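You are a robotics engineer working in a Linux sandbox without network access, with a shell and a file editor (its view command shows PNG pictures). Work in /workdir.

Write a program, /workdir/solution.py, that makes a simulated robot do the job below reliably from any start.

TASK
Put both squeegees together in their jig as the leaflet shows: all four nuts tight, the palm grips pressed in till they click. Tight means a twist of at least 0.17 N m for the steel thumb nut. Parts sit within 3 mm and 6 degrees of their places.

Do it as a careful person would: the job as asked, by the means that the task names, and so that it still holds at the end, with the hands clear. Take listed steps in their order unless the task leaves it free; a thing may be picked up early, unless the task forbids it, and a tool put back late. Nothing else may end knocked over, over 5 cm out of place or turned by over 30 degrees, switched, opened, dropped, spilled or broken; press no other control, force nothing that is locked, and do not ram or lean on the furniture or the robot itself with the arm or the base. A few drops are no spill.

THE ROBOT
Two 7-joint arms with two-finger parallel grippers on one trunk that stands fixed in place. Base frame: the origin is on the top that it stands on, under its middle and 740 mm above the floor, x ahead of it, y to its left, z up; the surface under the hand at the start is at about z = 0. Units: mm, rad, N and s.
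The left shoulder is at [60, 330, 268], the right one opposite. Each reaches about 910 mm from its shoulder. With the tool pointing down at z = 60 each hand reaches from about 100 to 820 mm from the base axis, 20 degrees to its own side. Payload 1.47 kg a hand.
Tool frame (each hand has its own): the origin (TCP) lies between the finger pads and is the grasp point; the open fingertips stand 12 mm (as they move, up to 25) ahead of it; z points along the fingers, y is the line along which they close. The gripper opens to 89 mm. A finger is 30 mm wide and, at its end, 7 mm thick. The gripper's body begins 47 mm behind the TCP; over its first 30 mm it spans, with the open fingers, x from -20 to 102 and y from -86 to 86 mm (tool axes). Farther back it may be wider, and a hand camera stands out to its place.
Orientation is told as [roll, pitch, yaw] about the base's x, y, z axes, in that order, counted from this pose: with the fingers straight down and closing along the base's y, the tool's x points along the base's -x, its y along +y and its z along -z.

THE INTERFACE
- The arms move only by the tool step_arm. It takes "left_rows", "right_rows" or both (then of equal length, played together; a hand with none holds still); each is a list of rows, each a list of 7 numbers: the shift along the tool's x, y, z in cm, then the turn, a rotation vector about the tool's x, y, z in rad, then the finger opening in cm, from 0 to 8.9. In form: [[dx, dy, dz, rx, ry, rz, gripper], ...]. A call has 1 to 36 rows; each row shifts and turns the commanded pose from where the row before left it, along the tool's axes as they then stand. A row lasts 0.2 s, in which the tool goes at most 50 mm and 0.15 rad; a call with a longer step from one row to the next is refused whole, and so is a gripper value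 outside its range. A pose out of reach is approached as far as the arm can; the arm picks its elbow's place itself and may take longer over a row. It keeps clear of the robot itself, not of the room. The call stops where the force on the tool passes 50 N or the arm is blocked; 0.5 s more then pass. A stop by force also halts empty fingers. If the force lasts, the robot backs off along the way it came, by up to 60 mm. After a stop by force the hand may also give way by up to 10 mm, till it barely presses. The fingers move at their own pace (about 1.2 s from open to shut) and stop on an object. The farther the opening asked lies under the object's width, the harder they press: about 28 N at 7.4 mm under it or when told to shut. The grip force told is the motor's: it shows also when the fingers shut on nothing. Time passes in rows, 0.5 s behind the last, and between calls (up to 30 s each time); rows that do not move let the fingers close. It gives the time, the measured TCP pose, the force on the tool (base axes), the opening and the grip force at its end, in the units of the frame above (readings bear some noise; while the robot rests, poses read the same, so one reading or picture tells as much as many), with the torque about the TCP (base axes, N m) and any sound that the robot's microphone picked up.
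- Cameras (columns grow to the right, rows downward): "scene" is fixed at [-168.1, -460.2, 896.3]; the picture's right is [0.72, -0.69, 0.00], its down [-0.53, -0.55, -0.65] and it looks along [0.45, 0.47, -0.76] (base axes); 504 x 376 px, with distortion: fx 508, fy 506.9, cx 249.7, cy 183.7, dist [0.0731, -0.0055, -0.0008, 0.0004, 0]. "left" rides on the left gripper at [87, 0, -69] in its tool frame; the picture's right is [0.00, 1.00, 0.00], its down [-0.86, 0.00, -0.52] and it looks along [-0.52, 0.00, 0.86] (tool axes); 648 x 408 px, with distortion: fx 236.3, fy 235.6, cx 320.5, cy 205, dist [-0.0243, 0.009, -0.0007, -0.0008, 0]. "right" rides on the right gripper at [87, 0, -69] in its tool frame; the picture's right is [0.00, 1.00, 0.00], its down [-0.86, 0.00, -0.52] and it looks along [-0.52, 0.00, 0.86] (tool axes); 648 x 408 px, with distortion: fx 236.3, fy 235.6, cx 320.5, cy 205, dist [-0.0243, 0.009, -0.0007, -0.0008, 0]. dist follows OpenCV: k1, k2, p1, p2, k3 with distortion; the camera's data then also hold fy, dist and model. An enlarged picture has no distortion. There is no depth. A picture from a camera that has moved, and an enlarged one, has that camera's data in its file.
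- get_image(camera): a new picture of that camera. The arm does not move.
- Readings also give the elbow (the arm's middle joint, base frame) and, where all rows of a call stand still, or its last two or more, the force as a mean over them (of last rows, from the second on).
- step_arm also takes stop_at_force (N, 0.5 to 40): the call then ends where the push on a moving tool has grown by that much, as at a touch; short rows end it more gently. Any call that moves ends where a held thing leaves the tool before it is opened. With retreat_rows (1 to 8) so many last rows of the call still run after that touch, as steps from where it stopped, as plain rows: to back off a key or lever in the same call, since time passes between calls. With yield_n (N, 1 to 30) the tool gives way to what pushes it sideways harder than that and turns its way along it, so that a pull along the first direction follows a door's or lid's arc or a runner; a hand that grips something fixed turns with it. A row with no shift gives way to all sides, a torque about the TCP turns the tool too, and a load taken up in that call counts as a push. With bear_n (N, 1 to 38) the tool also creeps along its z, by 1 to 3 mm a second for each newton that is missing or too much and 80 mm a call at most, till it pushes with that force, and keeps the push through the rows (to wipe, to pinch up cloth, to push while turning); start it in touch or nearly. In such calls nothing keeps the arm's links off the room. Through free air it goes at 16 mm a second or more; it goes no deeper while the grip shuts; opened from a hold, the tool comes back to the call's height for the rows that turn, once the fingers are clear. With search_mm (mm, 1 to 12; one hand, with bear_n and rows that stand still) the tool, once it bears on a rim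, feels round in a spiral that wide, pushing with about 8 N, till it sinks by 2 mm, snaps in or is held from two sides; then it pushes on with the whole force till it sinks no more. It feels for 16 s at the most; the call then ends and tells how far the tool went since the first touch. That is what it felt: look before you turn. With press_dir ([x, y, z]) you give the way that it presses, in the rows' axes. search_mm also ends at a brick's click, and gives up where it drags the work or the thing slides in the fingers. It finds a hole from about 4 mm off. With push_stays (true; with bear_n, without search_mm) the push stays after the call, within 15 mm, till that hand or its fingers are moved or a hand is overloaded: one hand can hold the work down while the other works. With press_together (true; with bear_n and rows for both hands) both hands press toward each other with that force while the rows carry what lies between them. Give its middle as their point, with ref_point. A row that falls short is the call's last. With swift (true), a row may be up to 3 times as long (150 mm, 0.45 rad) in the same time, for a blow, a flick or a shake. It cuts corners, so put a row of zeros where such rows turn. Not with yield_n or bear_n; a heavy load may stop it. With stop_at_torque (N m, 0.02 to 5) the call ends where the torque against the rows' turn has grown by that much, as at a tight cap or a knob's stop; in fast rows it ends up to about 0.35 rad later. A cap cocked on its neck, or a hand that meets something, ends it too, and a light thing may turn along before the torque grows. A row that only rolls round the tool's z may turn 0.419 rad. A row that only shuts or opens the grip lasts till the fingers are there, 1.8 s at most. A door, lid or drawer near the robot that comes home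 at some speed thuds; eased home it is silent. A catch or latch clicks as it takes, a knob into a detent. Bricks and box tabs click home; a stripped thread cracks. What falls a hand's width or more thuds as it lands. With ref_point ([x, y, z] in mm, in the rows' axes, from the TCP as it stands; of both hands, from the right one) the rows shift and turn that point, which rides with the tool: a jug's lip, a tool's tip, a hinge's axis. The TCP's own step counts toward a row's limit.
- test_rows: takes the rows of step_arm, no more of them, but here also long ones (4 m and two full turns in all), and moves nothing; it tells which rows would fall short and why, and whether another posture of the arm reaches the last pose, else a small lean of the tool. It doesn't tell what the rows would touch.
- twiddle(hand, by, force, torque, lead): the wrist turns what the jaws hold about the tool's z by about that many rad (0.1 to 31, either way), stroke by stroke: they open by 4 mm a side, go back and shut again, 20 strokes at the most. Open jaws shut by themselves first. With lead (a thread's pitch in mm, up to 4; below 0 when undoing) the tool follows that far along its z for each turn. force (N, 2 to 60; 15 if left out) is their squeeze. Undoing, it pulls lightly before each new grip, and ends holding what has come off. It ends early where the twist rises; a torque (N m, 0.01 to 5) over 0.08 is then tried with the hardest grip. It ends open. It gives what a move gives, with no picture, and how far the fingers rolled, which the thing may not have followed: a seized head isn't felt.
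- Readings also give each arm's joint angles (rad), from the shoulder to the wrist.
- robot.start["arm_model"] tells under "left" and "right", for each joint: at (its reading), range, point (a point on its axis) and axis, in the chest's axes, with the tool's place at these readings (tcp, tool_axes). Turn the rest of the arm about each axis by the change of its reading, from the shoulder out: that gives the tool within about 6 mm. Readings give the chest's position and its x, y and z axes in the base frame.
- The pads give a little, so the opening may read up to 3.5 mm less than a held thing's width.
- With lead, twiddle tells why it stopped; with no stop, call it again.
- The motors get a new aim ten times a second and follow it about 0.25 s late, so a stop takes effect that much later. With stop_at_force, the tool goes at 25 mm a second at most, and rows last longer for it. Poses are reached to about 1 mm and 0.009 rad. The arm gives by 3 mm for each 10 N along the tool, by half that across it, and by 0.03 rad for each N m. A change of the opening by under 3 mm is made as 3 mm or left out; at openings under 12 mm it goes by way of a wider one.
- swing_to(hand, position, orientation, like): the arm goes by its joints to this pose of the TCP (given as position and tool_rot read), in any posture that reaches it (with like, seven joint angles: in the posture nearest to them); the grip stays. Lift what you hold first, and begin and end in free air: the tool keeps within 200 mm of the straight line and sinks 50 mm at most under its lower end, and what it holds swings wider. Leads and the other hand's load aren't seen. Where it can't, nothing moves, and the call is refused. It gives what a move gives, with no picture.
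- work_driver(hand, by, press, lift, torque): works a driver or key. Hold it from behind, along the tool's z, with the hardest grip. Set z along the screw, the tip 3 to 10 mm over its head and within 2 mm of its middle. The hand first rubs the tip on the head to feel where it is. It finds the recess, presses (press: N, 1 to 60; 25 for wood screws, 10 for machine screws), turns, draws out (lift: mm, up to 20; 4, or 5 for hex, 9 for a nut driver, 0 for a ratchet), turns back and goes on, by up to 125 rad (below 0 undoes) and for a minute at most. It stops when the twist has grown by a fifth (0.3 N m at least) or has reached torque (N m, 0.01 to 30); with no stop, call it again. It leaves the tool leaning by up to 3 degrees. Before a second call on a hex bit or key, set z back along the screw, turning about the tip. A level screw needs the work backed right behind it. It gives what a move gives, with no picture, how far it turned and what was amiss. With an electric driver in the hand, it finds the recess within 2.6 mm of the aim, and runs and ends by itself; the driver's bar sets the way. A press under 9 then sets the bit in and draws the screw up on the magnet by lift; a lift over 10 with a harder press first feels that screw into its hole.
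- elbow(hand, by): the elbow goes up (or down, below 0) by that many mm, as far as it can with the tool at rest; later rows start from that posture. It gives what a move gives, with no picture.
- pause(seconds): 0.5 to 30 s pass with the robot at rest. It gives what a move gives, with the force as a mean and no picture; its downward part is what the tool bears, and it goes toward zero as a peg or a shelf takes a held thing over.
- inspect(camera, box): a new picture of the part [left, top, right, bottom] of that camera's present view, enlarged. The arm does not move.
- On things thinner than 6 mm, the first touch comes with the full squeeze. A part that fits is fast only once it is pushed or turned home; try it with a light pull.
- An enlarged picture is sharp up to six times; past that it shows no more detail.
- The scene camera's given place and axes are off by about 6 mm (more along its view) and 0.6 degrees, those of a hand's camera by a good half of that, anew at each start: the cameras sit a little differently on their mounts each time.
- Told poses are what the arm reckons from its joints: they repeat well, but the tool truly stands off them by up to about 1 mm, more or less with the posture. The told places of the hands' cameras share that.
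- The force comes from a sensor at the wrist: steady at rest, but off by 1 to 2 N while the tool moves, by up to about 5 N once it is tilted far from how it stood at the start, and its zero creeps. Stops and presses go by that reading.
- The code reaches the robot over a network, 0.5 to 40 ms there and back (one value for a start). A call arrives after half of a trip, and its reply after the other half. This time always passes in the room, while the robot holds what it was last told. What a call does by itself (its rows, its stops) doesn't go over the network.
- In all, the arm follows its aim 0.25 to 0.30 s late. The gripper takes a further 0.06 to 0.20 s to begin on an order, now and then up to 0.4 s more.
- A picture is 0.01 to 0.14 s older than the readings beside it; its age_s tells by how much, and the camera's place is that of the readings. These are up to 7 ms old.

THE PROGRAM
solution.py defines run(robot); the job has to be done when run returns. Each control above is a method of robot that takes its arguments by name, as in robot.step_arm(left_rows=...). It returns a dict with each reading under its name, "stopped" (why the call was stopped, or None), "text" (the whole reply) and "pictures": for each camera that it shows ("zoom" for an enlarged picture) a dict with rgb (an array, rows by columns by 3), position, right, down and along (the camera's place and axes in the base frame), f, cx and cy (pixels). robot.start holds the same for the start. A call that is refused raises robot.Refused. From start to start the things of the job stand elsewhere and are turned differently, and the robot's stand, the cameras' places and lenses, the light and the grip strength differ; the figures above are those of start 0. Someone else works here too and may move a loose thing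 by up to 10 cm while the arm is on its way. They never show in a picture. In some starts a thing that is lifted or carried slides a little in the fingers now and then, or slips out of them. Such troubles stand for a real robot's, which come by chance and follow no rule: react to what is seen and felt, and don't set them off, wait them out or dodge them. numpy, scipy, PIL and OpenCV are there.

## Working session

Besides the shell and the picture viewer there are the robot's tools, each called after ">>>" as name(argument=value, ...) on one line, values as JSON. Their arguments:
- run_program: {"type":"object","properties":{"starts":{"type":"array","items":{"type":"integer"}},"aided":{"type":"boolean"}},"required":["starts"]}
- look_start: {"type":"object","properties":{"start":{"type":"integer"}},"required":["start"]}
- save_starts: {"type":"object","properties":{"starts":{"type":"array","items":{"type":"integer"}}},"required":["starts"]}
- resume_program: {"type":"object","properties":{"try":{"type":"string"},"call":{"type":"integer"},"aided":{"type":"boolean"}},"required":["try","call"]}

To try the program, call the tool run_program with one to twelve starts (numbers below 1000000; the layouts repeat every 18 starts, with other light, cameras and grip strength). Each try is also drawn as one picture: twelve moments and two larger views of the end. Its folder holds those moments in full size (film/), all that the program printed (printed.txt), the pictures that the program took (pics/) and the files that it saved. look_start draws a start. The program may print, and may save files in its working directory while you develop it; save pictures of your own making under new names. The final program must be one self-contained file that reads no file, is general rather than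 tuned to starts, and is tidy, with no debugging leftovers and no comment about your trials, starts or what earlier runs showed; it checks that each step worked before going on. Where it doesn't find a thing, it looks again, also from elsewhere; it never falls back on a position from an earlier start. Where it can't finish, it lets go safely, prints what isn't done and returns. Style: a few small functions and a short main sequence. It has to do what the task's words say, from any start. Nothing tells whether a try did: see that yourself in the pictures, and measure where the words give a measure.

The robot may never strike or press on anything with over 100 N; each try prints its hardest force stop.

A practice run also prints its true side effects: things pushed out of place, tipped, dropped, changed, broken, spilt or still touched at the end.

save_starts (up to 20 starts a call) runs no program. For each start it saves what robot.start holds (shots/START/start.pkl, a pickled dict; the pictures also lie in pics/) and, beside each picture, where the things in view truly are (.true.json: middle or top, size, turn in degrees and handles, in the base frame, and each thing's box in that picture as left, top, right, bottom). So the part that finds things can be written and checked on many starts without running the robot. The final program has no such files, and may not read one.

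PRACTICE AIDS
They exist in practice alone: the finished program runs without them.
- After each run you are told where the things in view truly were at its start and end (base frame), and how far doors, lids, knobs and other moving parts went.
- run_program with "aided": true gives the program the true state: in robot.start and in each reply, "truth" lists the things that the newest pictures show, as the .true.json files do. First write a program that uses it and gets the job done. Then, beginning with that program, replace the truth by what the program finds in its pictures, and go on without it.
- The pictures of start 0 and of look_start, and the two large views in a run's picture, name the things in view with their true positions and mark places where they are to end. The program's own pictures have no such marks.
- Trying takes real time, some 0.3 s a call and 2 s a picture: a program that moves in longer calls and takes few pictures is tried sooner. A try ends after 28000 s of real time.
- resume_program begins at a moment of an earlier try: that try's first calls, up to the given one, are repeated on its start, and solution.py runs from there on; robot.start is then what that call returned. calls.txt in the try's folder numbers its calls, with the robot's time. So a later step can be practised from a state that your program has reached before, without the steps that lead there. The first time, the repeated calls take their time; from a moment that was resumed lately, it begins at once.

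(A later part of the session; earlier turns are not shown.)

```bash
cd /workdir && ls -la . src && cat mk.sh && cat src/a_geom.py src/b_vision.py
```

```text
.:
total 164
drwxr-xr-x  8 agent agent  4096 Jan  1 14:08 .
drwxr-xr-x 22 root  root   4096 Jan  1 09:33 ..
-rw-r--r--  1 agent agent  2038 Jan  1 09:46 base.py
-rw-r--r--  1 agent agent  1530 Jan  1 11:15 col.py
-rw-r--r--  1 agent agent  3833 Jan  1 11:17 dev.py
-rw-r--r--  1 agent agent  2113 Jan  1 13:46 errs007.pkl
-rw-r--r--  1 agent agent  2062 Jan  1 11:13 geo2.py
-rw-r--r--  1 agent agent   670 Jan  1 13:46 geo3.py
-rw-r--r--  1 agent agent  2120 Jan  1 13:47 geo4.py
-rw-r--r--  1 agent agent  1541 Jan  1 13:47 geo5.py
-rw-r--r--  1 agent agent  4522 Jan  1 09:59 geo_fit.py
-rw-r--r--  1 agent agent  1856 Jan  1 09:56 kin.py
-rwxr-xr-x  1 agent agent   154 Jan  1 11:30 mk.sh
-rw-r--r--  1 agent agent   444 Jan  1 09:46 mont.py
drwxr-xr-x  2 agent agent  4096 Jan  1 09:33 pics
drwxr-xr-x 20 agent agent  4096 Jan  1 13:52 runs
drwxr-xr-x 20 agent agent  4096 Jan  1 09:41 shots
-rw-r--r--  1 agent agent   956 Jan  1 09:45 show_truth.py
-rw-r--r--  1 agent agent 33708 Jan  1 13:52 solution.py
drwxr-xr-x  2 agent agent  4096 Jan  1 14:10 src
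drwxr-xr-x  3 agent agent  4096 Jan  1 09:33 start0
-rw-r--r--  1 agent agent  3105 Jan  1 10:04 t_collect.py
-rw-r--r--  1 agent agent  5954 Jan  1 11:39 t_mech.py
-rw-r--r--  1 agent agent  4273 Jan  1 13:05 t_mech2.py
-rw-r--r--  1 agent agent   668 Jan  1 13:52 t_side.py
-rw-r--r--  1 agent agent  3563 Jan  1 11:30 t_util.py
-rw-r--r--  1 agent agent  1309 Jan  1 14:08 ti.py
-rw-r--r--  1 agent agent  1184 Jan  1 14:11 ts.py
drwxr-xr-x  2 agent agent  4096 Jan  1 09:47 v

src:
total 52
drwxr-xr-x 2 agent agent  4096 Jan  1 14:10 .
drwxr-xr-x 8 agent agent  4096 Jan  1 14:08 ..
-rw-r--r-- 1 agent agent  1936 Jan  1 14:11 a_geom.py
-rw-r--r-- 1 agent agent  4290 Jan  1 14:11 b_models.py
-rw-r--r-- 1 agent agent  4946 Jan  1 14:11 b_search.py
-rw-r--r-- 1 agent agent 13526 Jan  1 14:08 b_vision.py
-rw-r--r-- 1 agent agent  7109 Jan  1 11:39 c_arm.py
#!/bin/sh
cd /workdir && cat src/a_geom.py src/b_vision.py src/b_models.py src/b_search.py src/c_arm.py "$@" > solution.py && python -c "import solution"
import itertools
from collections import defaultdict

import cv2
import numpy as np
from scipy.optimize import least_squares
from scipy.spatial.transform import Rotation

UP = np.array([0.0, 0.0, 1.0])
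FINGERS_DOWN = np.diag([-1.0, 1.0, -1.0])


# ---------------------------------------------------------------- poses (4 x 4, mm)

def spin(vector):
    return Rotation.from_rotvec(vector).as_matrix()


def turn_of(matrix):
    return Rotation.from_matrix(matrix[:3, :3]).as_rotvec()


def pose(at=(0, 0, 0), axes=None):
    frame = np.eye(4)
    frame[:3, 3] = at
    if axes is not None:
        frame[:3, :3] = axes
    return frame


def flat(at, yaw):
    return pose(at, spin(UP * yaw))


def inv(frame):
    return np.linalg.inv(frame)


def carry(frame, points):
    return np.asarray(points, float) @ frame[:3, :3].T + frame[:3, 3]


def shifted(frame, by):
    return pose(by) @ frame


def at_height(frame, z):
    return shifted(frame, UP * (z - frame[2, 3]))


def nudged(frame, step):
    """The frame shifted by step[:3] and turned about its own origin by step[3:]."""
    return pose(frame[:3, 3] + step[:3], spin(step[3:]) @ frame[:3, :3])


def pose_change(start, end):
    return np.r_[end[:3, 3] - start[:3, 3], turn_of(end @ inv(start))]


def unit(vectors):
    return vectors / np.maximum(np.linalg.norm(vectors, axis=-1, keepdims=True), 1e-9)


def wrap(angle):
    return (angle + np.pi) % (2 * np.pi) - np.pi


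def lean_and_yaw(axes):
    """Splits axes into a turn about the vertical, followed by a lean (a rotation vector)."""
    lean = unit(np.cross(UP, axes[:3, 2])) * np.arccos(np.clip(axes[2, 2], -1, 1))
    level = spin(-lean) @ axes[:3, :3]
    return lean, np.arctan2(level[1, 0], level[0, 0])


def tool_pose(at, yaw, pitch=0.0):
    """Fingers down, camera looking towards yaw; a pitch above 0 raises the camera's side."""
    return pose(at, spin(UP * yaw) @ spin([0, pitch, 0]) @ FINGERS_DOWN)


# ---------------------------------------------------------------- shapes

class Shape:
    """Points along the edges of a thing, made up of boxes and upright cylinders."""

    def __init__(self):
        self.edges = np.zeros((0, 14))    # point, tangent, the two faces' normals, rounding, weight
        self.boxes = np.zeros((0, 2, 3))
        self.drums = []

    def add(self, points, tangent, face_a, face_b, rounding=0.0, weight=1.0):
        columns = [np.broadcast_to(v, points.shape) for v in (points, tangent, face_a, face_b)]
        extra = np.broadcast_to([rounding, weight], (len(points), 2))
        self.edges = np.vstack([self.edges, np.hstack(columns + [extra])])
        return self

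    def line(self, start, end, face_a, face_b, rounding=0.0, weight=1.0, pitch=3.0):
        start, end = np.array(start, float), np.array(end, float)
        length = np.linalg.norm(end - start)
        count = max(1, int(length / pitch))
        shares = (np.arange(count)[:, None] + 0.5) / count
        return self.add(start + shares * (end - start), (end - start) / length, face_a, face_b, rounding, weight)

    def box(self, low, high, rounding=0.0, weight=1.0, pitch=3.0, foot=0.5):
        self.boxes = np.vstack([self.boxes, [[np.add(low, 0.3 * rounding), np.subtract(high, 0.3 * rounding)]]])
        core = np.array([np.add(low, rounding), np.subtract(high, rounding)])
        for along, i, j in itertools.product(range(3), (0, 1), (0, 1)):
            a, b = [k for k in range(3) if k != along]
            ends = core.copy()
            ends[:, a], ends[:, b] = core[i, a], core[j, b]
            faces = np.eye(3)[a] * (2 * i - 1), np.eye(3)[b] * (2 * j - 1)
            self.line(*ends, *faces, rounding, weight * (foot if faces[1][2] < 0 else 1), pitch)
        return self

    def ring(self, x, y, z, radius, facing=1, hollow=False, weight=1.0, count=16):
        angle = np.arange(count) * 2 * np.pi / count
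        out = np.stack([np.cos(angle), np.sin(angle), 0 * angle], 1)
        side = UP * facing if hollow else out
        return self.add([x, y, z] + radius * out, np.cross(UP, out), UP * facing, side, 0, weight)

    def drum(self, x, y, low, high, radius, weight=1.0):
        self.drums.append((x, y, low, high, radius, weight))
        return self

    def seen_from(self, eye):
        """Points, tangents and weights of the edges that show from eye."""
        point, tangent, face_a, face_b = (self.edges[:, k:k + 3] for k in (0, 3, 6, 9))
        rounding, weight = self.edges[:, 12], self.edges[:, 13]
        ray = unit(eye - point)
        front_a, front_b = (ray * face_a).sum(1) > 0, (ray * face_b).sum(1) > 0
        shown = np.where(rounding > 0, front_a != front_b, front_a | front_b) & (weight > 0)
        out = unit(np.cross(tangent, ray))
        out *= np.sign((out * (face_a + face_b)).sum(1))[:, None]
        found = [np.hstack([point + out * rounding[:, None], tangent, weight[:, None]])[shown]]
        for x, y, low, high, radius, weight in self.drums:
            side = unit(np.cross(UP, eye - [x, y, 0])) * radius
            found += [[[*([x, y, z] + sign * side), *UP, weight]]
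                      for z in np.arange(low + 0.75, high, 1.5) for sign in (-1, 1)]
        found = np.vstack(found)
        found = found[~self.hides(found[:, :3], eye, -0.3)]
        return found[:, :3], found[:, 3:6], found[:, 6]

    def hides(self, points, eye, margin):
        """Which of the points lie behind or within this shape, grown by margin."""
        ray = eye - points
        ray = np.where(np.abs(ray) < 1e-9, 1e-9, ray)
        ends = (self.boxes[None] + [[-margin], [margin]] - points[:, None, None]) / ray[:, None, None]
        enter, leave = ends.min(2).max(2), ends.max(2).min(2)
        hidden = ((leave > np.maximum(enter, 0)) & (enter < 1)).any(1)
        for x, y, low, high, radius, _ in self.drums:
            ends = (np.array([low - margin, high + margin]) - points[:, 2:]) / ray[:, 2:]
            enter, leave = np.maximum(ends.min(1), 0), ends.max(1)
            off = points[:, :2] - [x, y]
            nearest = np.clip(-(off * ray[:, :2]).sum(1) / (ray[:, :2] ** 2).sum(1), enter, leave)
            gap = np.linalg.norm(off + nearest[:, None] * ray[:, :2], axis=1)
            hidden |= (leave > enter) & (gap < radius + margin)
        return hidden


def finger_shape(opening):
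    shape, tip = Shape(), tip_reach(opening)
    for sign in (-1, 1):
        for depth, start, end in ((7.5, tip, -50), (17, tip - 18, -50), (34, tip - 42, -70)):
            near, far = sorted((sign * opening / 2, sign * (opening / 2 + depth)))
            shape.box((-15, near, end), (15, far, start), weight=0, pitch=99)
    return shape.box((-20, -86, -120), (36, 86, -44), weight=0, pitch=99)


# ---------------------------------------------------------------- fitting shapes to pictures

def camera_frame(picture):
    axes = np.array([picture["right"], picture["down"], picture["along"]]).T
    return pose(picture["position"], Rotation.from_matrix(axes).as_matrix())


class View:
    """A picture, the place of its camera, and the things (shape, pose) that block the sight."""

    def __init__(self, picture, mount_error, tool, screens):
        self.rgb = picture["rgb"]
        self.f, self.middle = picture["f"], np.array([picture["cx"], picture["cy"]])
        self.told = camera_frame(picture)
        self.camera = self.told @ mount_error
        self.tool, self.screens = tool, screens
        self.tones = cv2.GaussianBlur(self.rgb.astype(np.float32) + 20, (0, 0), 1.0)

    def project(self, points):
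        local = carry(inv(self.camera), points)
        return local[..., :2] / np.maximum(local[..., 2:], 1) * self.f + self.middle

    def shows(self, points, others=()):
        pixel = self.project(points)
        shown = ((pixel > 3) & (pixel < np.array(self.rgb.shape[1::-1]) - 4)).all(1)
        for shape, frame in [*self.screens, *others]:
            shown &= ~shape.hides(carry(inv(frame), points), carry(inv(frame), self.camera[:3, 3]), 1.0)
        return shown

    def sample(self, image, pixels):
        return cv2.remap(image, pixels.astype(np.float32), None, cv2.INTER_LINEAR, borderMode=cv2.BORDER_REPLICATE)


STEPS = 20


def edge_profiles(shape, frame, view, span, others):
    """For each shown edge point: its place, the direction across it, and how edge-like the
    picture is at offsets from -span to span (mm) in that direction."""
    eye = view.camera[:3, 3]
    points, tangents, weights = shape.seen_from(carry(inv(frame), eye))
    points, tangents = carry(frame, points), tangents @ frame[:3, :3].T
    across = np.cross(tangents, unit(points - eye))
    keep = view.shows(points, others) & (np.linalg.norm(across, axis=1) > 0.3)
    points, tangents, weights, across = points[keep], tangents[keep], weights[keep], unit(across[keep])
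    if len(points) == 0:
        return points, across, weights, np.zeros((0, 2 * STEPS + 1))
    pixel = view.project(points)
    along, normal = view.project(points + tangents) - pixel, view.project(points + across) - pixel
    scale = np.linalg.norm(normal, axis=1)[:, None, None]
    centres = pixel[:, None] + np.linspace(-span, span, 2 * STEPS + 1)[:, None] * normal[:, None]
    half = normal[:, None] / scale * np.maximum(1.0, scale * span / STEPS * 0.7)
    change = sum(view.sample(view.tones, centres + k * along[:, None] + half)
                 - view.sample(view.tones, centres + k * along[:, None] - half) for k in (-0.6, -0.2, 0.2, 0.6)) / 4
    change /= view.sample(view.tones, centres).mean(1, keepdims=True)
    grey = change.mean(2)
    strength = np.sqrt(grey ** 2 + 4 * ((change - grey[..., None]) ** 2).mean(2))
    return points, across, weights, strength


def gather(shape, frame, views, span, others):
    """Edge profiles of all views, with how each point moves across its edge as the pose changes."""
    found = [edge_profiles(shape, frame, view, span, others) for view in views]
    points, across, weights, strength = (np.concatenate(column) for column in zip(*found))
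    slopes = np.hstack([across, np.cross(points - frame[:3, 3], across)])
    owner = np.concatenate([np.full(len(item[0]), k) for k, item in enumerate(found)])
    return points, slopes, weights, strength, owner


def crests(strength, span, width):
    """The offset of the edge that each point is drawn to, and how clear that edge is (0 to 1)."""
    offsets = np.linspace(-span, span, 2 * STEPS + 1)
    before, here, after = strength[:, :-2], strength[:, 1:-1], strength[:, 2:]
    clear = clearness(strength)[:, 1:-1] * (here >= before) * (here > after)
    best = (clear * np.sqrt(here) / (1 + (offsets[1:-1] / width) ** 2)).argmax(1)
    before, here, after, clear = (v[np.arange(len(best)), best] for v in (before, here, after, clear))
    fine = 0.5 * (before - after) / np.minimum(before - 2 * here + after, -1e-9)
    return offsets[best + 1] + np.clip(fine, -1, 1) * span / STEPS, clear


def clearness(strength):
    floor = 0.012 + 2 * np.percentile(strength, 25)
    return strength ** 2 / (strength ** 2 + floor ** 2)


def slide(shape, frame, views, reach, limits, others):
    """The best of a grid of small moves that shift no edge by more than reach (mm).
    limits gives the largest move for three of the six freedoms, by their index."""
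    points, slopes, weights, strength, _ = gather(shape, frame, views, 2 * reach, others)
    if len(points) < 8:
        return frame
    free = list(limits)
    spans = np.minimum(list(limits.values()), reach / (np.abs(slopes[:, free]).max(0) + 1e-9))
    grid = np.array(list(itertools.product(np.linspace(-1, 1, 13), repeat=3)))
    index = np.clip(np.rint(slopes[:, free] * spans @ grid.T / (2 * reach) * STEPS) + STEPS, 0, 2 * STEPS).astype(int)
    merit = clearness(strength) + np.sqrt(strength / np.maximum(strength.max(1, keepdims=True), 0.05))
    step = np.zeros(6)
    step[free] = spans * grid[(weights @ np.take_along_axis(merit, index, 1) * (1 - 0.005 * (grid ** 2).sum(1))).argmax()]
    return nudged(frame, step)


def fit(shape, frame, views, reach=4.0, play=(0.01, 0.0001), others=()):
    """Fits a shape to the edges in the views, from a pose that is within reach (mm) of the true one.
    play is the doubt about its height (mm) and its tilt (rad). Returns the pose and the share of
    its edges that were found."""
    prior, rise, tilt = frame, 2 * play[0], 2 * play[1]
    searches = [{0: reach, 1: reach, 5: 0.4}, {0: reach, 1: reach, 2: rise}, {2: rise, 3: tilt, 4: tilt}]
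    while reach > 1.5:
        for limits in searches[:1 + (rise > 3) + (tilt > 0.1)]:
            frame = slide(shape, frame, views, reach, limits, others)
        reach /= 2
    stiffness = np.diag(np.array([30, 30, play[0], play[1], play[1], 1.0]) ** -2)
    pixel = np.mean([np.linalg.norm(frame[:3, 3] - view.camera[:3, 3]) / view.f for view in views])
    score = 0.0
    for width in (2.0, 1.5, 1.0, 0.7, 0.5, 0.4, 0.3, 0.3):
        width = max(width, 0.8 * pixel)
        points, slopes, weights, strength, _ = gather(shape, frame, views, 2 * width + 1, others)
        if len(points) < 8:
            return frame, 0.0
        offset, clear = crests(strength, 2 * width + 1, width)
        trust = weights * clear / (1 + (offset / width) ** 2) ** 2 / (4 * width) ** 2
        strayed = pose_change(prior, frame)
        step = np.linalg.solve((slopes.T * trust) @ slopes + stiffness, slopes.T @ (trust * offset) - stiffness @ strayed)
        frame = nudged(frame, step)
        score = np.average(clear / (1 + (offset / (2 * width)) ** 4), weights=weights)
    return frame, score


def calibrate(shape, frame, views):
    """How the camera truly sits on its mount, from several views of one level thing.
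    Returns that error, the thing's pose, and the share of its edges that were found."""
    corners = np.array(list(itertools.product(*shape.boxes[0].T)))
    seen = [carry(inv(view.camera) @ fit(shape, frame, [view], 12, (6, 0.01))[0], corners) for view in views]

    def unpack(x):
        return pose(x[:3], spin(x[3:6] / 100)), nudged(frame, np.r_[x[6:8], 0, 0, 0, x[8] / 100])

    def misses(x):
        error, place = unpack(x)
        return np.r_[np.ravel([carry(view.told @ error, points) - carry(place, corners)
                               for view, points in zip(views, seen)]), 2 * x[3:6]]

    error, frame = unpack(least_squares(misses, np.zeros(9), loss="soft_l1").x)
    stiffness = 4 * np.diag(np.array([4, 4, 4, 0.005, 0.005, 0.005, 30, 30, 0.003, 2e-5, 2e-5, 1]) ** -2)
    for width in (2, 1.5, 1, 0.7, 0.5, 0.4, 0.3, 0.3):
        for view in views:
            view.camera = view.told @ error
        points, slopes, weights, strength, owner = gather(shape, frame, views, 2 * width + 1, ())
        offset, clear = crests(strength, 2 * width + 1, width)
        cameras, across = np.array([view.camera for view in views])[owner], slopes[:, :3]
        moves = across, np.cross(points - cameras[:, :3, 3], across)
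        slopes = np.hstack([-np.einsum("ni,nij->nj", move, cameras[:, :3, :3]) for move in moves] + [slopes])
        trust = weights * clear / (1 + (offset / width) ** 2) ** 2
        strayed = np.r_[error[:3, 3], turn_of(error), np.zeros(6)]
        step = np.linalg.solve((slopes.T * trust) @ slopes + stiffness, slopes.T @ (trust * offset) - stiffness @ strayed)
        error, frame = error @ pose(step[:3], spin(step[3:6])), nudged(frame, step[6:])
    return error, frame, np.average(clear / (1 + (offset / 0.6) ** 4), weights=weights)
```

```bash
cd /workdir && cat src/b_models.py src/b_search.py
```

```text
# ---------------------------------------------------------------- the things of the job
# Each thing's frame lies in the middle of its underside, x along it, y towards its back.

LENGTHS = {"short": 140, "long": 200}
POCKET_Y = {"short": -53.2, "long": 68.8}
JIG_TOP, LIP, BLOCK, RIM, STUD_TIP = 18.0, 7.0, 22.0, 25.8, 34.0
STUD_Y, SOCKET_Y = -23.5, 17.1
NUT_HEIGHT = 18.0


def stud_xs(length):
    return -0.3 * length, 0.3 * length


def holder_shape(length):
    shape = Shape().box((-length / 2, -7.5, 0), (length / 2, 37.5, BLOCK), rounding=3)
    shape.box((-length / 2, -37.5, 0), (length / 2, -4, LIP), rounding=1)
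    shape.box((-43.5, SOCKET_Y - 16.5, BLOCK), (43.5, SOCKET_Y + 16.5, RIM), weight=0.6, foot=0.3)
    mouth = [(40.4 * x, SOCKET_Y + 13.4 * y, RIM) for x, y in ((-1, -1), (1, -1), (1, 1), (-1, 1))]
    for k in range(4):
        shape.line(mouth[k - 1], mouth[k], UP, UP, weight=0.6)
    for x in stud_xs(length):
        shape.drum(x, STUD_Y, LIP, STUD_TIP - 1.5, 2.9, weight=0.6)
        shape.ring(x, STUD_Y, STUD_TIP, 2.0, hollow=True, weight=0.6, count=10)
    return shape


def plate_shape(length, width, height, hole_y):
    shape = Shape().box((-length / 2, -width / 2, 0), (length / 2, width / 2, height))
    for x in stud_xs(length):
        shape.ring(x, hole_y, height, 3.3, hollow=True, weight=2)
    return shape


def jig_shape():
    shape = Shape().box((-115, -125, 0), (115, 125, JIG_TOP), rounding=0.8, pitch=6, foot=0.2)
    for size, y in POCKET_Y.items():
        x = LENGTHS[size] / 2 + 6
        shape.box((-x, y - 43.5, JIG_TOP), (x, y + 43.5, JIG_TOP + 5), pitch=4, foot=1)
    return shape


def nut_shape():
    shape = Shape().drum(0, 0, 6, NUT_HEIGHT, 11.5).drum(0, 0, 0, 6, 8.4)
    for z, radius, facing, count in ((NUT_HEIGHT, 11.3, 1, 48), (6, 11.3, -1, 48), (0, 8.2, -1, 32)):
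        shape.ring(0, 0, z, radius, facing, count=count, weight=1 if facing > 0 else 0.6)
    shape.ring(0, 0, NUT_HEIGHT, 3.3, hollow=True, weight=2, count=24)
    return shape.ring(0, 0, 0, 3.3, facing=-1, hollow=True, weight=2, count=24)


class Kind:
    """A kind of thing. hold is where the fingertips take it: y, height, and its width there."""

    def __init__(self, name, shape, size, colour, hold=None, reversible=False):
        self.name, self.shape, self.size, self.colour = name, shape, np.array(size, float), colour
        self.hold, self.reversible = hold, reversible

    def middle(self, frame):
        return carry(frame, UP * self.size[2] / 2)

    def corners(self, frame, margin=0.0):
        low = self.size * [-0.5, -0.5, 0] - margin
        return carry(frame, list(itertools.product(*zip(low, low + self.size + 2 * margin))))


class Thing:
    """Where a thing of some kind lies, or seems to lie."""

    def __init__(self, kind, frame, score=1.0):
        self.kind, self.frame, self.score = kind, frame, score

    def middle(self):
        return self.kind.middle(self.frame)

    def corners(self, margin=0.0):
        return self.kind.corners(self.frame, margin)

    def covers(self, other, margin=4.0):
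        """Whether the other's middle lies within this one's outline."""
        return (np.abs(carry(inv(self.frame), other.middle())[:2]) < self.kind.size[:2] / 2 + margin).all()


LEAFLET = Kind("leaflet's foot", None, (420, 30, 0), "grey")
JIG = Kind("jig", jig_shape(), (230, 250, 23), "blue")
NUT = Kind("thumb nut", nut_shape(), (24, 24, NUT_HEIGHT), "grey", (0, 6.5, 23))
PALM_GRIP = Kind("palm grip", Shape().box((-40, -13, 0), (40, 13, 16), rounding=1.2, pitch=2),
                 (80, 26, 16), "grey", (0, 6.5, 26), reversible=True)
HOLDERS = {size: Kind(f"{size} holder", holder_shape(length), (length, 75, STUD_TIP), "grey", (15, 8.5, 45))
           for size, length in LENGTHS.items()}
RUBBERS = {size: Kind(f"{colour} rubber", plate_shape(LENGTHS[size], 48, 9, 9), (LENGTHS[size], 48, 9), colour,
                      (0, 2.0, 48))
           for size, colour in (("short", "orange"), ("long", "green"))}
STRIPS = {size: Kind(f"{size} clamp strip", plate_shape(length, 26, 8, 0), (length, 26, 8), "grey", (0, 2.0, 26),
                     reversible=True)
          for size, length in LENGTHS.items()}
KINDS = [JIG, *HOLDERS.values(), *RUBBERS.values(), *STRIPS.values(), PALM_GRIP, NUT]


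# ---------------------------------------------------------------- finding things by colour and outline

CELL = 2.0


def colour_maps(view):
    """How far each pixel is of each colour, told against the warm tone of the wood."""
    red, green, blue = np.log(cv2.GaussianBlur(view.rgb.astype(np.float32), (0, 0), 1.0) + 8).transpose(2, 0, 1)
    cool, leafy = blue - red, green - (red + blue) / 2
    woody = cool[(cool > -0.9) & (cool < 0) & (np.abs(leafy - 0.04) < 0.07)]
    cool = cool - (np.percentile(woody, 20) + 0.03 if woody.size > 0.05 * cool.size else -0.45)
    above = lambda value, limit, soft=0.16: np.clip((value - limit) / soft + 0.5, 0, 1).astype(np.float32)
    return {"grey": above(cool, 0.2) * above(-cool, -0.75) * above(-leafy, -0.25),
            "blue": above(cool, 0.72),
            "green": above(leafy, 0.33) * above(cool, 0.0),
            "orange": above(-cool, 0.28) * above(leafy, 0.04, 0.05)}


def plan_view(views, middle, radius, height):
    """The colour maps as seen from above, on a square grid at this height, averaged over the views."""
    ticks = np.arange(-radius, radius + 1, CELL)
    points = np.stack([*np.meshgrid(middle[0] + ticks, middle[1] + ticks), np.full((len(ticks),) * 2, height)], -1)
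    coarse = points[::4, ::4]
    count = np.full(points.shape[:2], 0.01, np.float32)
    sums = defaultdict(lambda: np.full_like(count, 0.0035))
    for view in views:
        shown = view.shows(coarse.reshape(-1, 3)).reshape(coarse.shape[:2])
        shown = np.kron(shown, np.ones((4, 4), bool))[:len(ticks), :len(ticks)]
        pixels = view.project(points)
        count += shown
        for name, image in colour_maps(view).items():
            sums[name] += shown * view.sample(image, pixels)
    return {name: image / count for name, image in sums.items()}


def outline_match(image, length, width, open_back):
    """For each cell: how well a filled rectangle that lies along the rows there stands out."""
    def mean(dx, dy, size_x, size_y):
        blurred = cv2.blur(image, (int(size_x / CELL) | 1, int(size_y / CELL) | 1))
        return np.roll(blurred, (-round(dy / CELL), -round(dx / CELL)), (0, 1))
    ends = [mean(s * (length / 2 - 5), 0, 6, width - 6) for s in (-1, 1)]
    inside = (mean(0, 0, length - 4, width - 4) + np.minimum(*ends)) / 2
    around = [mean(s * (length / 2 + 8), 0, 8, width) for s in (-1, 1)]
    around += [mean(0, s * (width / 2 + 8), length, 8) for s in ((-1,) if open_back else (-1, 1))]
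    return inside - 0.6 * np.mean(around, 0) - 0.4 * np.max(around, 0)


def search(views, kinds, middle, radius, height=20.0):
    """Things of these kinds that seem to lie around middle, the likeliest first."""
    maps = plan_view(views, middle, radius, height)
    found = []
    for kind in kinds:
        image = maps[kind.colour]
        length, width = (20, 20) if kind is NUT else kind.size[:2]
        centre, size = (len(image) - 1) / 2, image.shape
        best, yaws = np.zeros(size, np.float32), np.zeros(size)
        for degrees in np.arange(*((-130, -50) if kind is LEAFLET else (0, 180)), 900 / length):
            turn = cv2.getRotationMatrix2D((centre, centre), degrees, 1)
            match = outline_match(cv2.warpAffine(image, turn, size), length, width, kind is LEAFLET)
            match = cv2.warpAffine(match, turn, size, flags=cv2.WARP_INVERSE_MAP | cv2.INTER_LINEAR)
            yaws[match > best] = np.radians(degrees)
            best = np.maximum(best, match)
        while best.max() > 0.35:
            row, column = np.unravel_index(best.argmax(), size)
            at = [middle[0] + (column - centre) * CELL, middle[1] + (row - centre) * CELL, height - 0.7 * kind.size[2]]
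            found.append(Thing(kind, flat(at, yaws[row, column]), float(best.max())))
            cv2.circle(best, (int(column), int(row)), int(max(width, length / 2) / CELL), 0, -1)
    return sorted(found, key=lambda thing: -thing.score)


def postures(kind, rough):
    """The ways in which a thing that shows at this rough pose may lie."""
    if kind is NUT:
        turns = [np.eye(3), spin([np.pi, 0, 0])] + [spin(UP * k * np.pi / 4) @ spin([np.pi / 2, 0, 0]) for k in range(8)]
        return [pose(NUT.middle(rough), axes) @ pose(-UP * NUT_HEIGHT / 2) for axes in turns]
    if kind is PALM_GRIP:
        tilts = (0, 0, 0), (0, -0.2, 0), (0, 0.2, 0), (-0.35, 0, 0), (0.35, 0, 0)
        return [rough @ pose(UP * 8, spin(tilt)) @ pose(-UP * 8) for tilt in tilts]
    return [rough] if kind.reversible else [rough, rough @ flat([0, 0, 0], np.pi)]


def identify(kind, rough, views, others=()):
    """The exact pose of a thing near this rough one, and how well it fits the views."""
    tries = [fit(kind.shape, guess, views, 7, (7, 0.1), others) for guess in postures(kind, rough)]
    tries = [fit(kind.shape, frame, views, 2, (4, 0.1), others) for frame, _ in sorted(tries, key=lambda t: -t[1])[:3]]
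    return max(tries, key=lambda t: t[1])
```

```bash
cd /workdir && cat src/c_arm.py t_util.py
```

```text
# ---------------------------------------------------------------- arms

class Trouble(Exception):
    """A step did not work out."""


def tip_reach(opening):
    """How far the fingertips stand ahead of the TCP."""
    return np.sqrt(55.0 ** 2 - (opening / 2 - 9) ** 2) - 29.8


class Arm:
    def __init__(self, robot, side):
        self.robot, self.side = robot, side
        self.sign = 1 if side == "left" else -1
        self.shoulder = np.array(robot.start["arm_model"][side]["point"][0][:2])
        self.read(robot.start)
        self.aim = self.tool
        self.opening = 89.0
        self.lens = robot.start["pictures"][side]
        self.told_mount = inv(self.tool) @ camera_frame(self.lens)
        self.mount_error = np.eye(4)

    def read(self, reply):
        get = lambda name: reply[f"{self.side}_{name}"]
        self.tool = pose(get("position"), Rotation.from_euler("xyz", get("tool_rot")).as_matrix() @ FINGERS_DOWN)
        self.width = get("width")
        self.force = np.array(get("contact_force"))
        self.torque = np.array(get("wrist_torque"))
        self.joints = get("joint angles")
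        return reply

    def rows(self, poses, step, turn):
        """The rows that lead from the present aim through the poses."""
        rows, here = [], self.aim
        for goal in poses:
            way, swing = goal[:3, 3] - here[:3, 3], turn_of(inv(here) @ goal)
            count = max(1, int(np.ceil(max(np.linalg.norm(way) / step, np.linalg.norm(swing) / turn))))
            for k in range(count):
                axes = here[:3, :3] @ spin(swing * k / count)
                rows.append([*map(float, way @ axes / count / 10), *map(float, swing / count), self.opening / 10])
            here = goal
        return rows

    def send(self, rows, **options):
        return self.read(self.robot.step_arm(**{f"{self.side}_rows": rows}, **options))

    def still(self, count=1):
        return [[0.0] * 6 + [self.opening / 10]] * count

    def move(self, *poses, step=45.0, settle=False):
        """Goes through the poses in free air. Once settled, the reading corrects the known aim."""
        rows = self.rows(poses, step, 0.14) + self.still(3 * settle)
        for first in range(0, len(rows), 36):
            if self.send(rows[first:first + 36])["stopped"]:
                self.aim = self.tool
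                raise Trouble(f"the {self.side} arm was stopped on its way")
        self.aim = poses[-1]
        if settle:
            miss = pose_change(self.aim, self.tool)
            far_off = np.linalg.norm(miss[:3]) > 2 or np.linalg.norm(miss[3:]) > 0.015
            self.aim = nudged(self.aim, miss * (1 if far_off else np.repeat([0.7, 0.5], 3)))

    def home_in(self, goal):
        """Goes to goal as exactly as the joints allow."""
        for _ in range(4):
            self.move(goal, settle=True)
            miss = pose_change(goal, self.tool)
            if np.linalg.norm(miss[:2]) < 0.4 and abs(miss[5]) < 0.006:
                return

    def lower(self, by, force=5.0, step=2.0):
        """Goes straight down by so many mm, or till it touches. Tells whether it touched."""
        goal = shifted(self.aim, -UP * by)
        touched = bool(self.send(self.rows([goal], max(step, by / 32), 1) + self.still(2), stop_at_force=force)["stopped"])
        self.aim = at_height(goal, self.tool[2, 3]) if touched else goal
        return touched

    def press(self, force, seconds=1.0, **options):
        """Bears down along the fingers. Returns the robot's report."""
        reply = self.send(self.still(int(seconds * 5)), bear_n=force, **options)
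        self.aim = pose(self.tool[:3, 3], self.aim[:3, :3])
        return reply["text"]

    def grip(self, opening):
        self.opening = float(np.clip(opening, 0, 89))
        self.send(self.still())

    def bearing(self, frame):
        """The direction from the shoulder to the wrist."""
        x, y = carry(frame, [0, 0, -150])[:2] - self.shoulder
        return np.arctan2(y, x)

    def wrist_turn(self, frame):
        """About the angle of the last joint at this pose: 0 with the camera on the far side."""
        return wrap(lean_and_yaw(frame[:3, :3] @ FINGERS_DOWN)[1] - self.bearing(frame) - np.pi)

    def present_turn(self):
        joint = self.sign * self.joints[6]
        return joint + wrap(self.wrist_turn(self.aim) - joint)

    def route(self, start, goal, start_turn, goal_turn):
        """Poses from start to goal that skirt the arm's own base and keep the wrist in its range."""
        ends = [lean_and_yaw(frame[:3, :3] @ FINGERS_DOWN)[0] for frame in (start, goal)]
        yaws = [self.bearing(start) + np.pi + start_turn, self.bearing(goal) + np.pi + goal_turn]
        radii = [np.linalg.norm(frame[:2, 3] - self.shoulder) for frame in (start, goal)]
        count = int(max(np.linalg.norm(goal[:3, 3] - start[:3, 3]) / 130, abs(yaws[1] - yaws[0]) / 0.8)) + 1
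        poses = []
        for share in np.arange(1, count) / count:
            mix = lambda a, b: a + (b - a) * share
            at = mix(start[:3, 3], goal[:3, 3])
            out = at[:2] - self.shoulder
            at[:2] = self.shoulder + unit(out) * max(np.linalg.norm(out), min(260, mix(*radii) + 60))
            poses.append(pose(at, spin(mix(*ends)) @ spin(UP * mix(*yaws)) @ FINGERS_DOWN))
        return poses + [goal]

    def reaches(self, poses):
        rows = self.rows(poses, 1000, 1.5)
        try:
            return "fall short" not in self.robot.test_rows(**{f"{self.side}_rows": rows})["text"]
        except self.robot.Refused:
            return False

    def way_to(self, goal, then=()):
        """A way to goal from which the poses in 'then' are in reach as well, or None."""
        turn = self.wrist_turn(goal)
        for goal_turn in [turn] + [turn - np.sign(turn) * 2 * np.pi] * int(abs(turn) > 2.4):
            way = self.route(self.aim, goal, self.present_turn(), goal_turn)
            if self.reaches(way + list(then)):
                return way
        return None

    def camera_at(self, tool):
        return tool @ self.told_mount @ self.mount_error

    def view(self, points=None):
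        """An enlarged picture from the hand's camera that takes in these points."""
        whole = np.array(self.lens["rgb"].shape[1::-1])
        middle, share = whole * [0.5, 0.33], 0.33
        if points is not None:
            local = carry(inv(self.camera_at(self.tool)), points)
            pixels = local[:, :2] / np.maximum(local[:, 2:], 1) * self.lens["f"] + [self.lens["cx"], self.lens["cy"]]
            low, high = np.clip([pixels.min(0), pixels.max(0)], 0, whole)
            middle, share = (low + high) / 2, max(((high - low) / whole).max() / 2, 1 / 12)
        middle = np.clip(middle, share * whole, (1 - share) * whole)
        box = np.rint([*(middle - share * whole), *(middle + share * whole)]).astype(int).tolist()
        picture = self.robot.inspect(camera=self.side, box=box)["pictures"]["zoom"]
        tool = camera_frame(picture) @ inv(self.told_mount)
        return View(picture, self.mount_error, tool, [(finger_shape(self.width), tool)])

import pickle, time
np.set_printoptions(precision=2,suppress=True,linewidth=170)
def show(T):
    l,y=lean_and_yaw(T[:3,:3]); return f"{T[:3,3]} yaw {np.degrees(y):.2f} lean {np.degrees(l[:2])}"
def delta(T): return f"{T[:3,3]} rot {np.degrees(turn_of(T))}"
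def true_frame(t): return flat([*t['centre'][:2],t['foot_top_z'][0]],np.radians(t['yaw']))
def overlay(view,items):
    im=view.rgb[:,:,::-1].copy()
    for shape,frame in items:
        p,t,w=shape.seen_from(carry(inv(frame),view.camera[:3,3])); p=carry(frame,p); ok=view.shows(p,[i for i in items if i[0] is not shape])
        for u,v in view.project(p[ok]): cv2.circle(im,(int(u*16),int(v*16)),12,(0,0,255),-1,cv2.LINE_AA,4)
    return im
COUNT=[0]
def save(view,items,name):
    COUNT[0]+=1; cv2.imwrite(f'o{COUNT[0]:03d}_{name}.png',overlay(view,items))
class Spy:
    def __init__(s,robot): s.r=robot; s.start=robot.start; s.Refused=robot.Refused; s.truth={}; s.note(robot.start); s.n=0; s.loud=False
    def note(s,r):
        for t in r.get('truth',[]):
            for k in [k for k in s.truth if k[0]==t['name'] and (t['name'] not in('steel thumb nut','palm grip','squeegees parts board') or np.linalg.norm(np.subtract(k[1],t['centre']))<10)]: del s.truth[k]
            s.truth[(t['name'],tuple(t['centre']))]=t
    def __getattr__(s,name):
        def call(**k):
            r=getattr(s.r,name)(**k); s.note(r); s.n+=1
            if name in('twiddle',) or 'bear_n' in k or r.get('stopped') or 'sound' in r['text'].lower() or 'click' in r['text'].lower():
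                print(f'   [{s.n}] {name}',{a:b for a,b in k.items() if 'rows' not in a},'|',' / '.join(l[:200] for l in r['text'].split('\n') if not any(l.startswith(p) for p in('left_','right_','chest','t:','left joints','right joints'))))
            return r
        return call
    def find(s,name,near=(0,0)):
        return min([t for t in s.truth.values() if t['name']==name],key=lambda t:np.hypot(*np.subtract(t['centre'][:2],near)))
def state(a,tag=''): print(f'   {tag} {a.side} tcp {a.tool[:3,3]} aimoff {(a.tool-a.aim)[:3,3]} w {a.width} F {a.force} T {a.torque}')
def travel(a,T,then=()):
    w=a.way_to(T,then)
    if w is None: raise Trouble(f'no way {a.side} {T[:3,3]}')
    return a.move(*w,settle=True)
park=lambda a: tool_pose([220,a.sign*600,330],np.pi)
def do_calib(a,spy):
    name='orange squeegee rubber' if a.side=='left' else 'green squeegee rubber'
    t=spy.find(name); c=np.array(t['centre']); kind=RUBBERS['short' if a.side=='left' else 'long']
    az=np.arctan2(*(c[:2]-a.shoulder)[::-1]); views=[]
    for rel,z in((-2.2,190),(-1.3,110),(-0.4,200),(0.4,100),(1.3,190),(2.2,120)):
        yaw=az+np.pi+rel; d=np.array([np.cos(yaw),np.sin(yaw),0])
        travel(a,tool_pose(c*[1,1,0]+d*(87-0.26*(z+45))+UP*z,yaw)); views.append(a.view())
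    a.mount_error,fr,sc=calibrate(kind.shape,true_frame(t),views); print('calib',a.side,delta(a.mount_error),show(fr),sc)
def examine(a,kind,frame,yaws,play=(1,0.01),others=(),tag='x'):
    c=kind.middle(frame); views=[]
    for yaw in yaws:
        d=np.array([np.cos(yaw),np.sin(yaw),0]); dist=max(190,kind.size[0]*1.2)
        T=tool_pose([0,0,0],yaw); T[:3,3]=c+dist*(np.cos(0.3)*UP-np.sin(0.3)*d)-carry(T,a.told_mount[:3,3])
        travel(a,T); views.append(a.view(kind.corners(frame,12)))
    fr,sc=fit(kind.shape,frame,views,4,play,others); print('examine',kind.name,show(fr),round(sc,2)); save(views[-1],[(kind.shape,fr),*others],tag)
    return fr
def grasp_pose(kind,frame,flip):
    y,z,w=kind.hold
    return frame@tool_pose([0,y,z+tip_reach(w)],flip)
```

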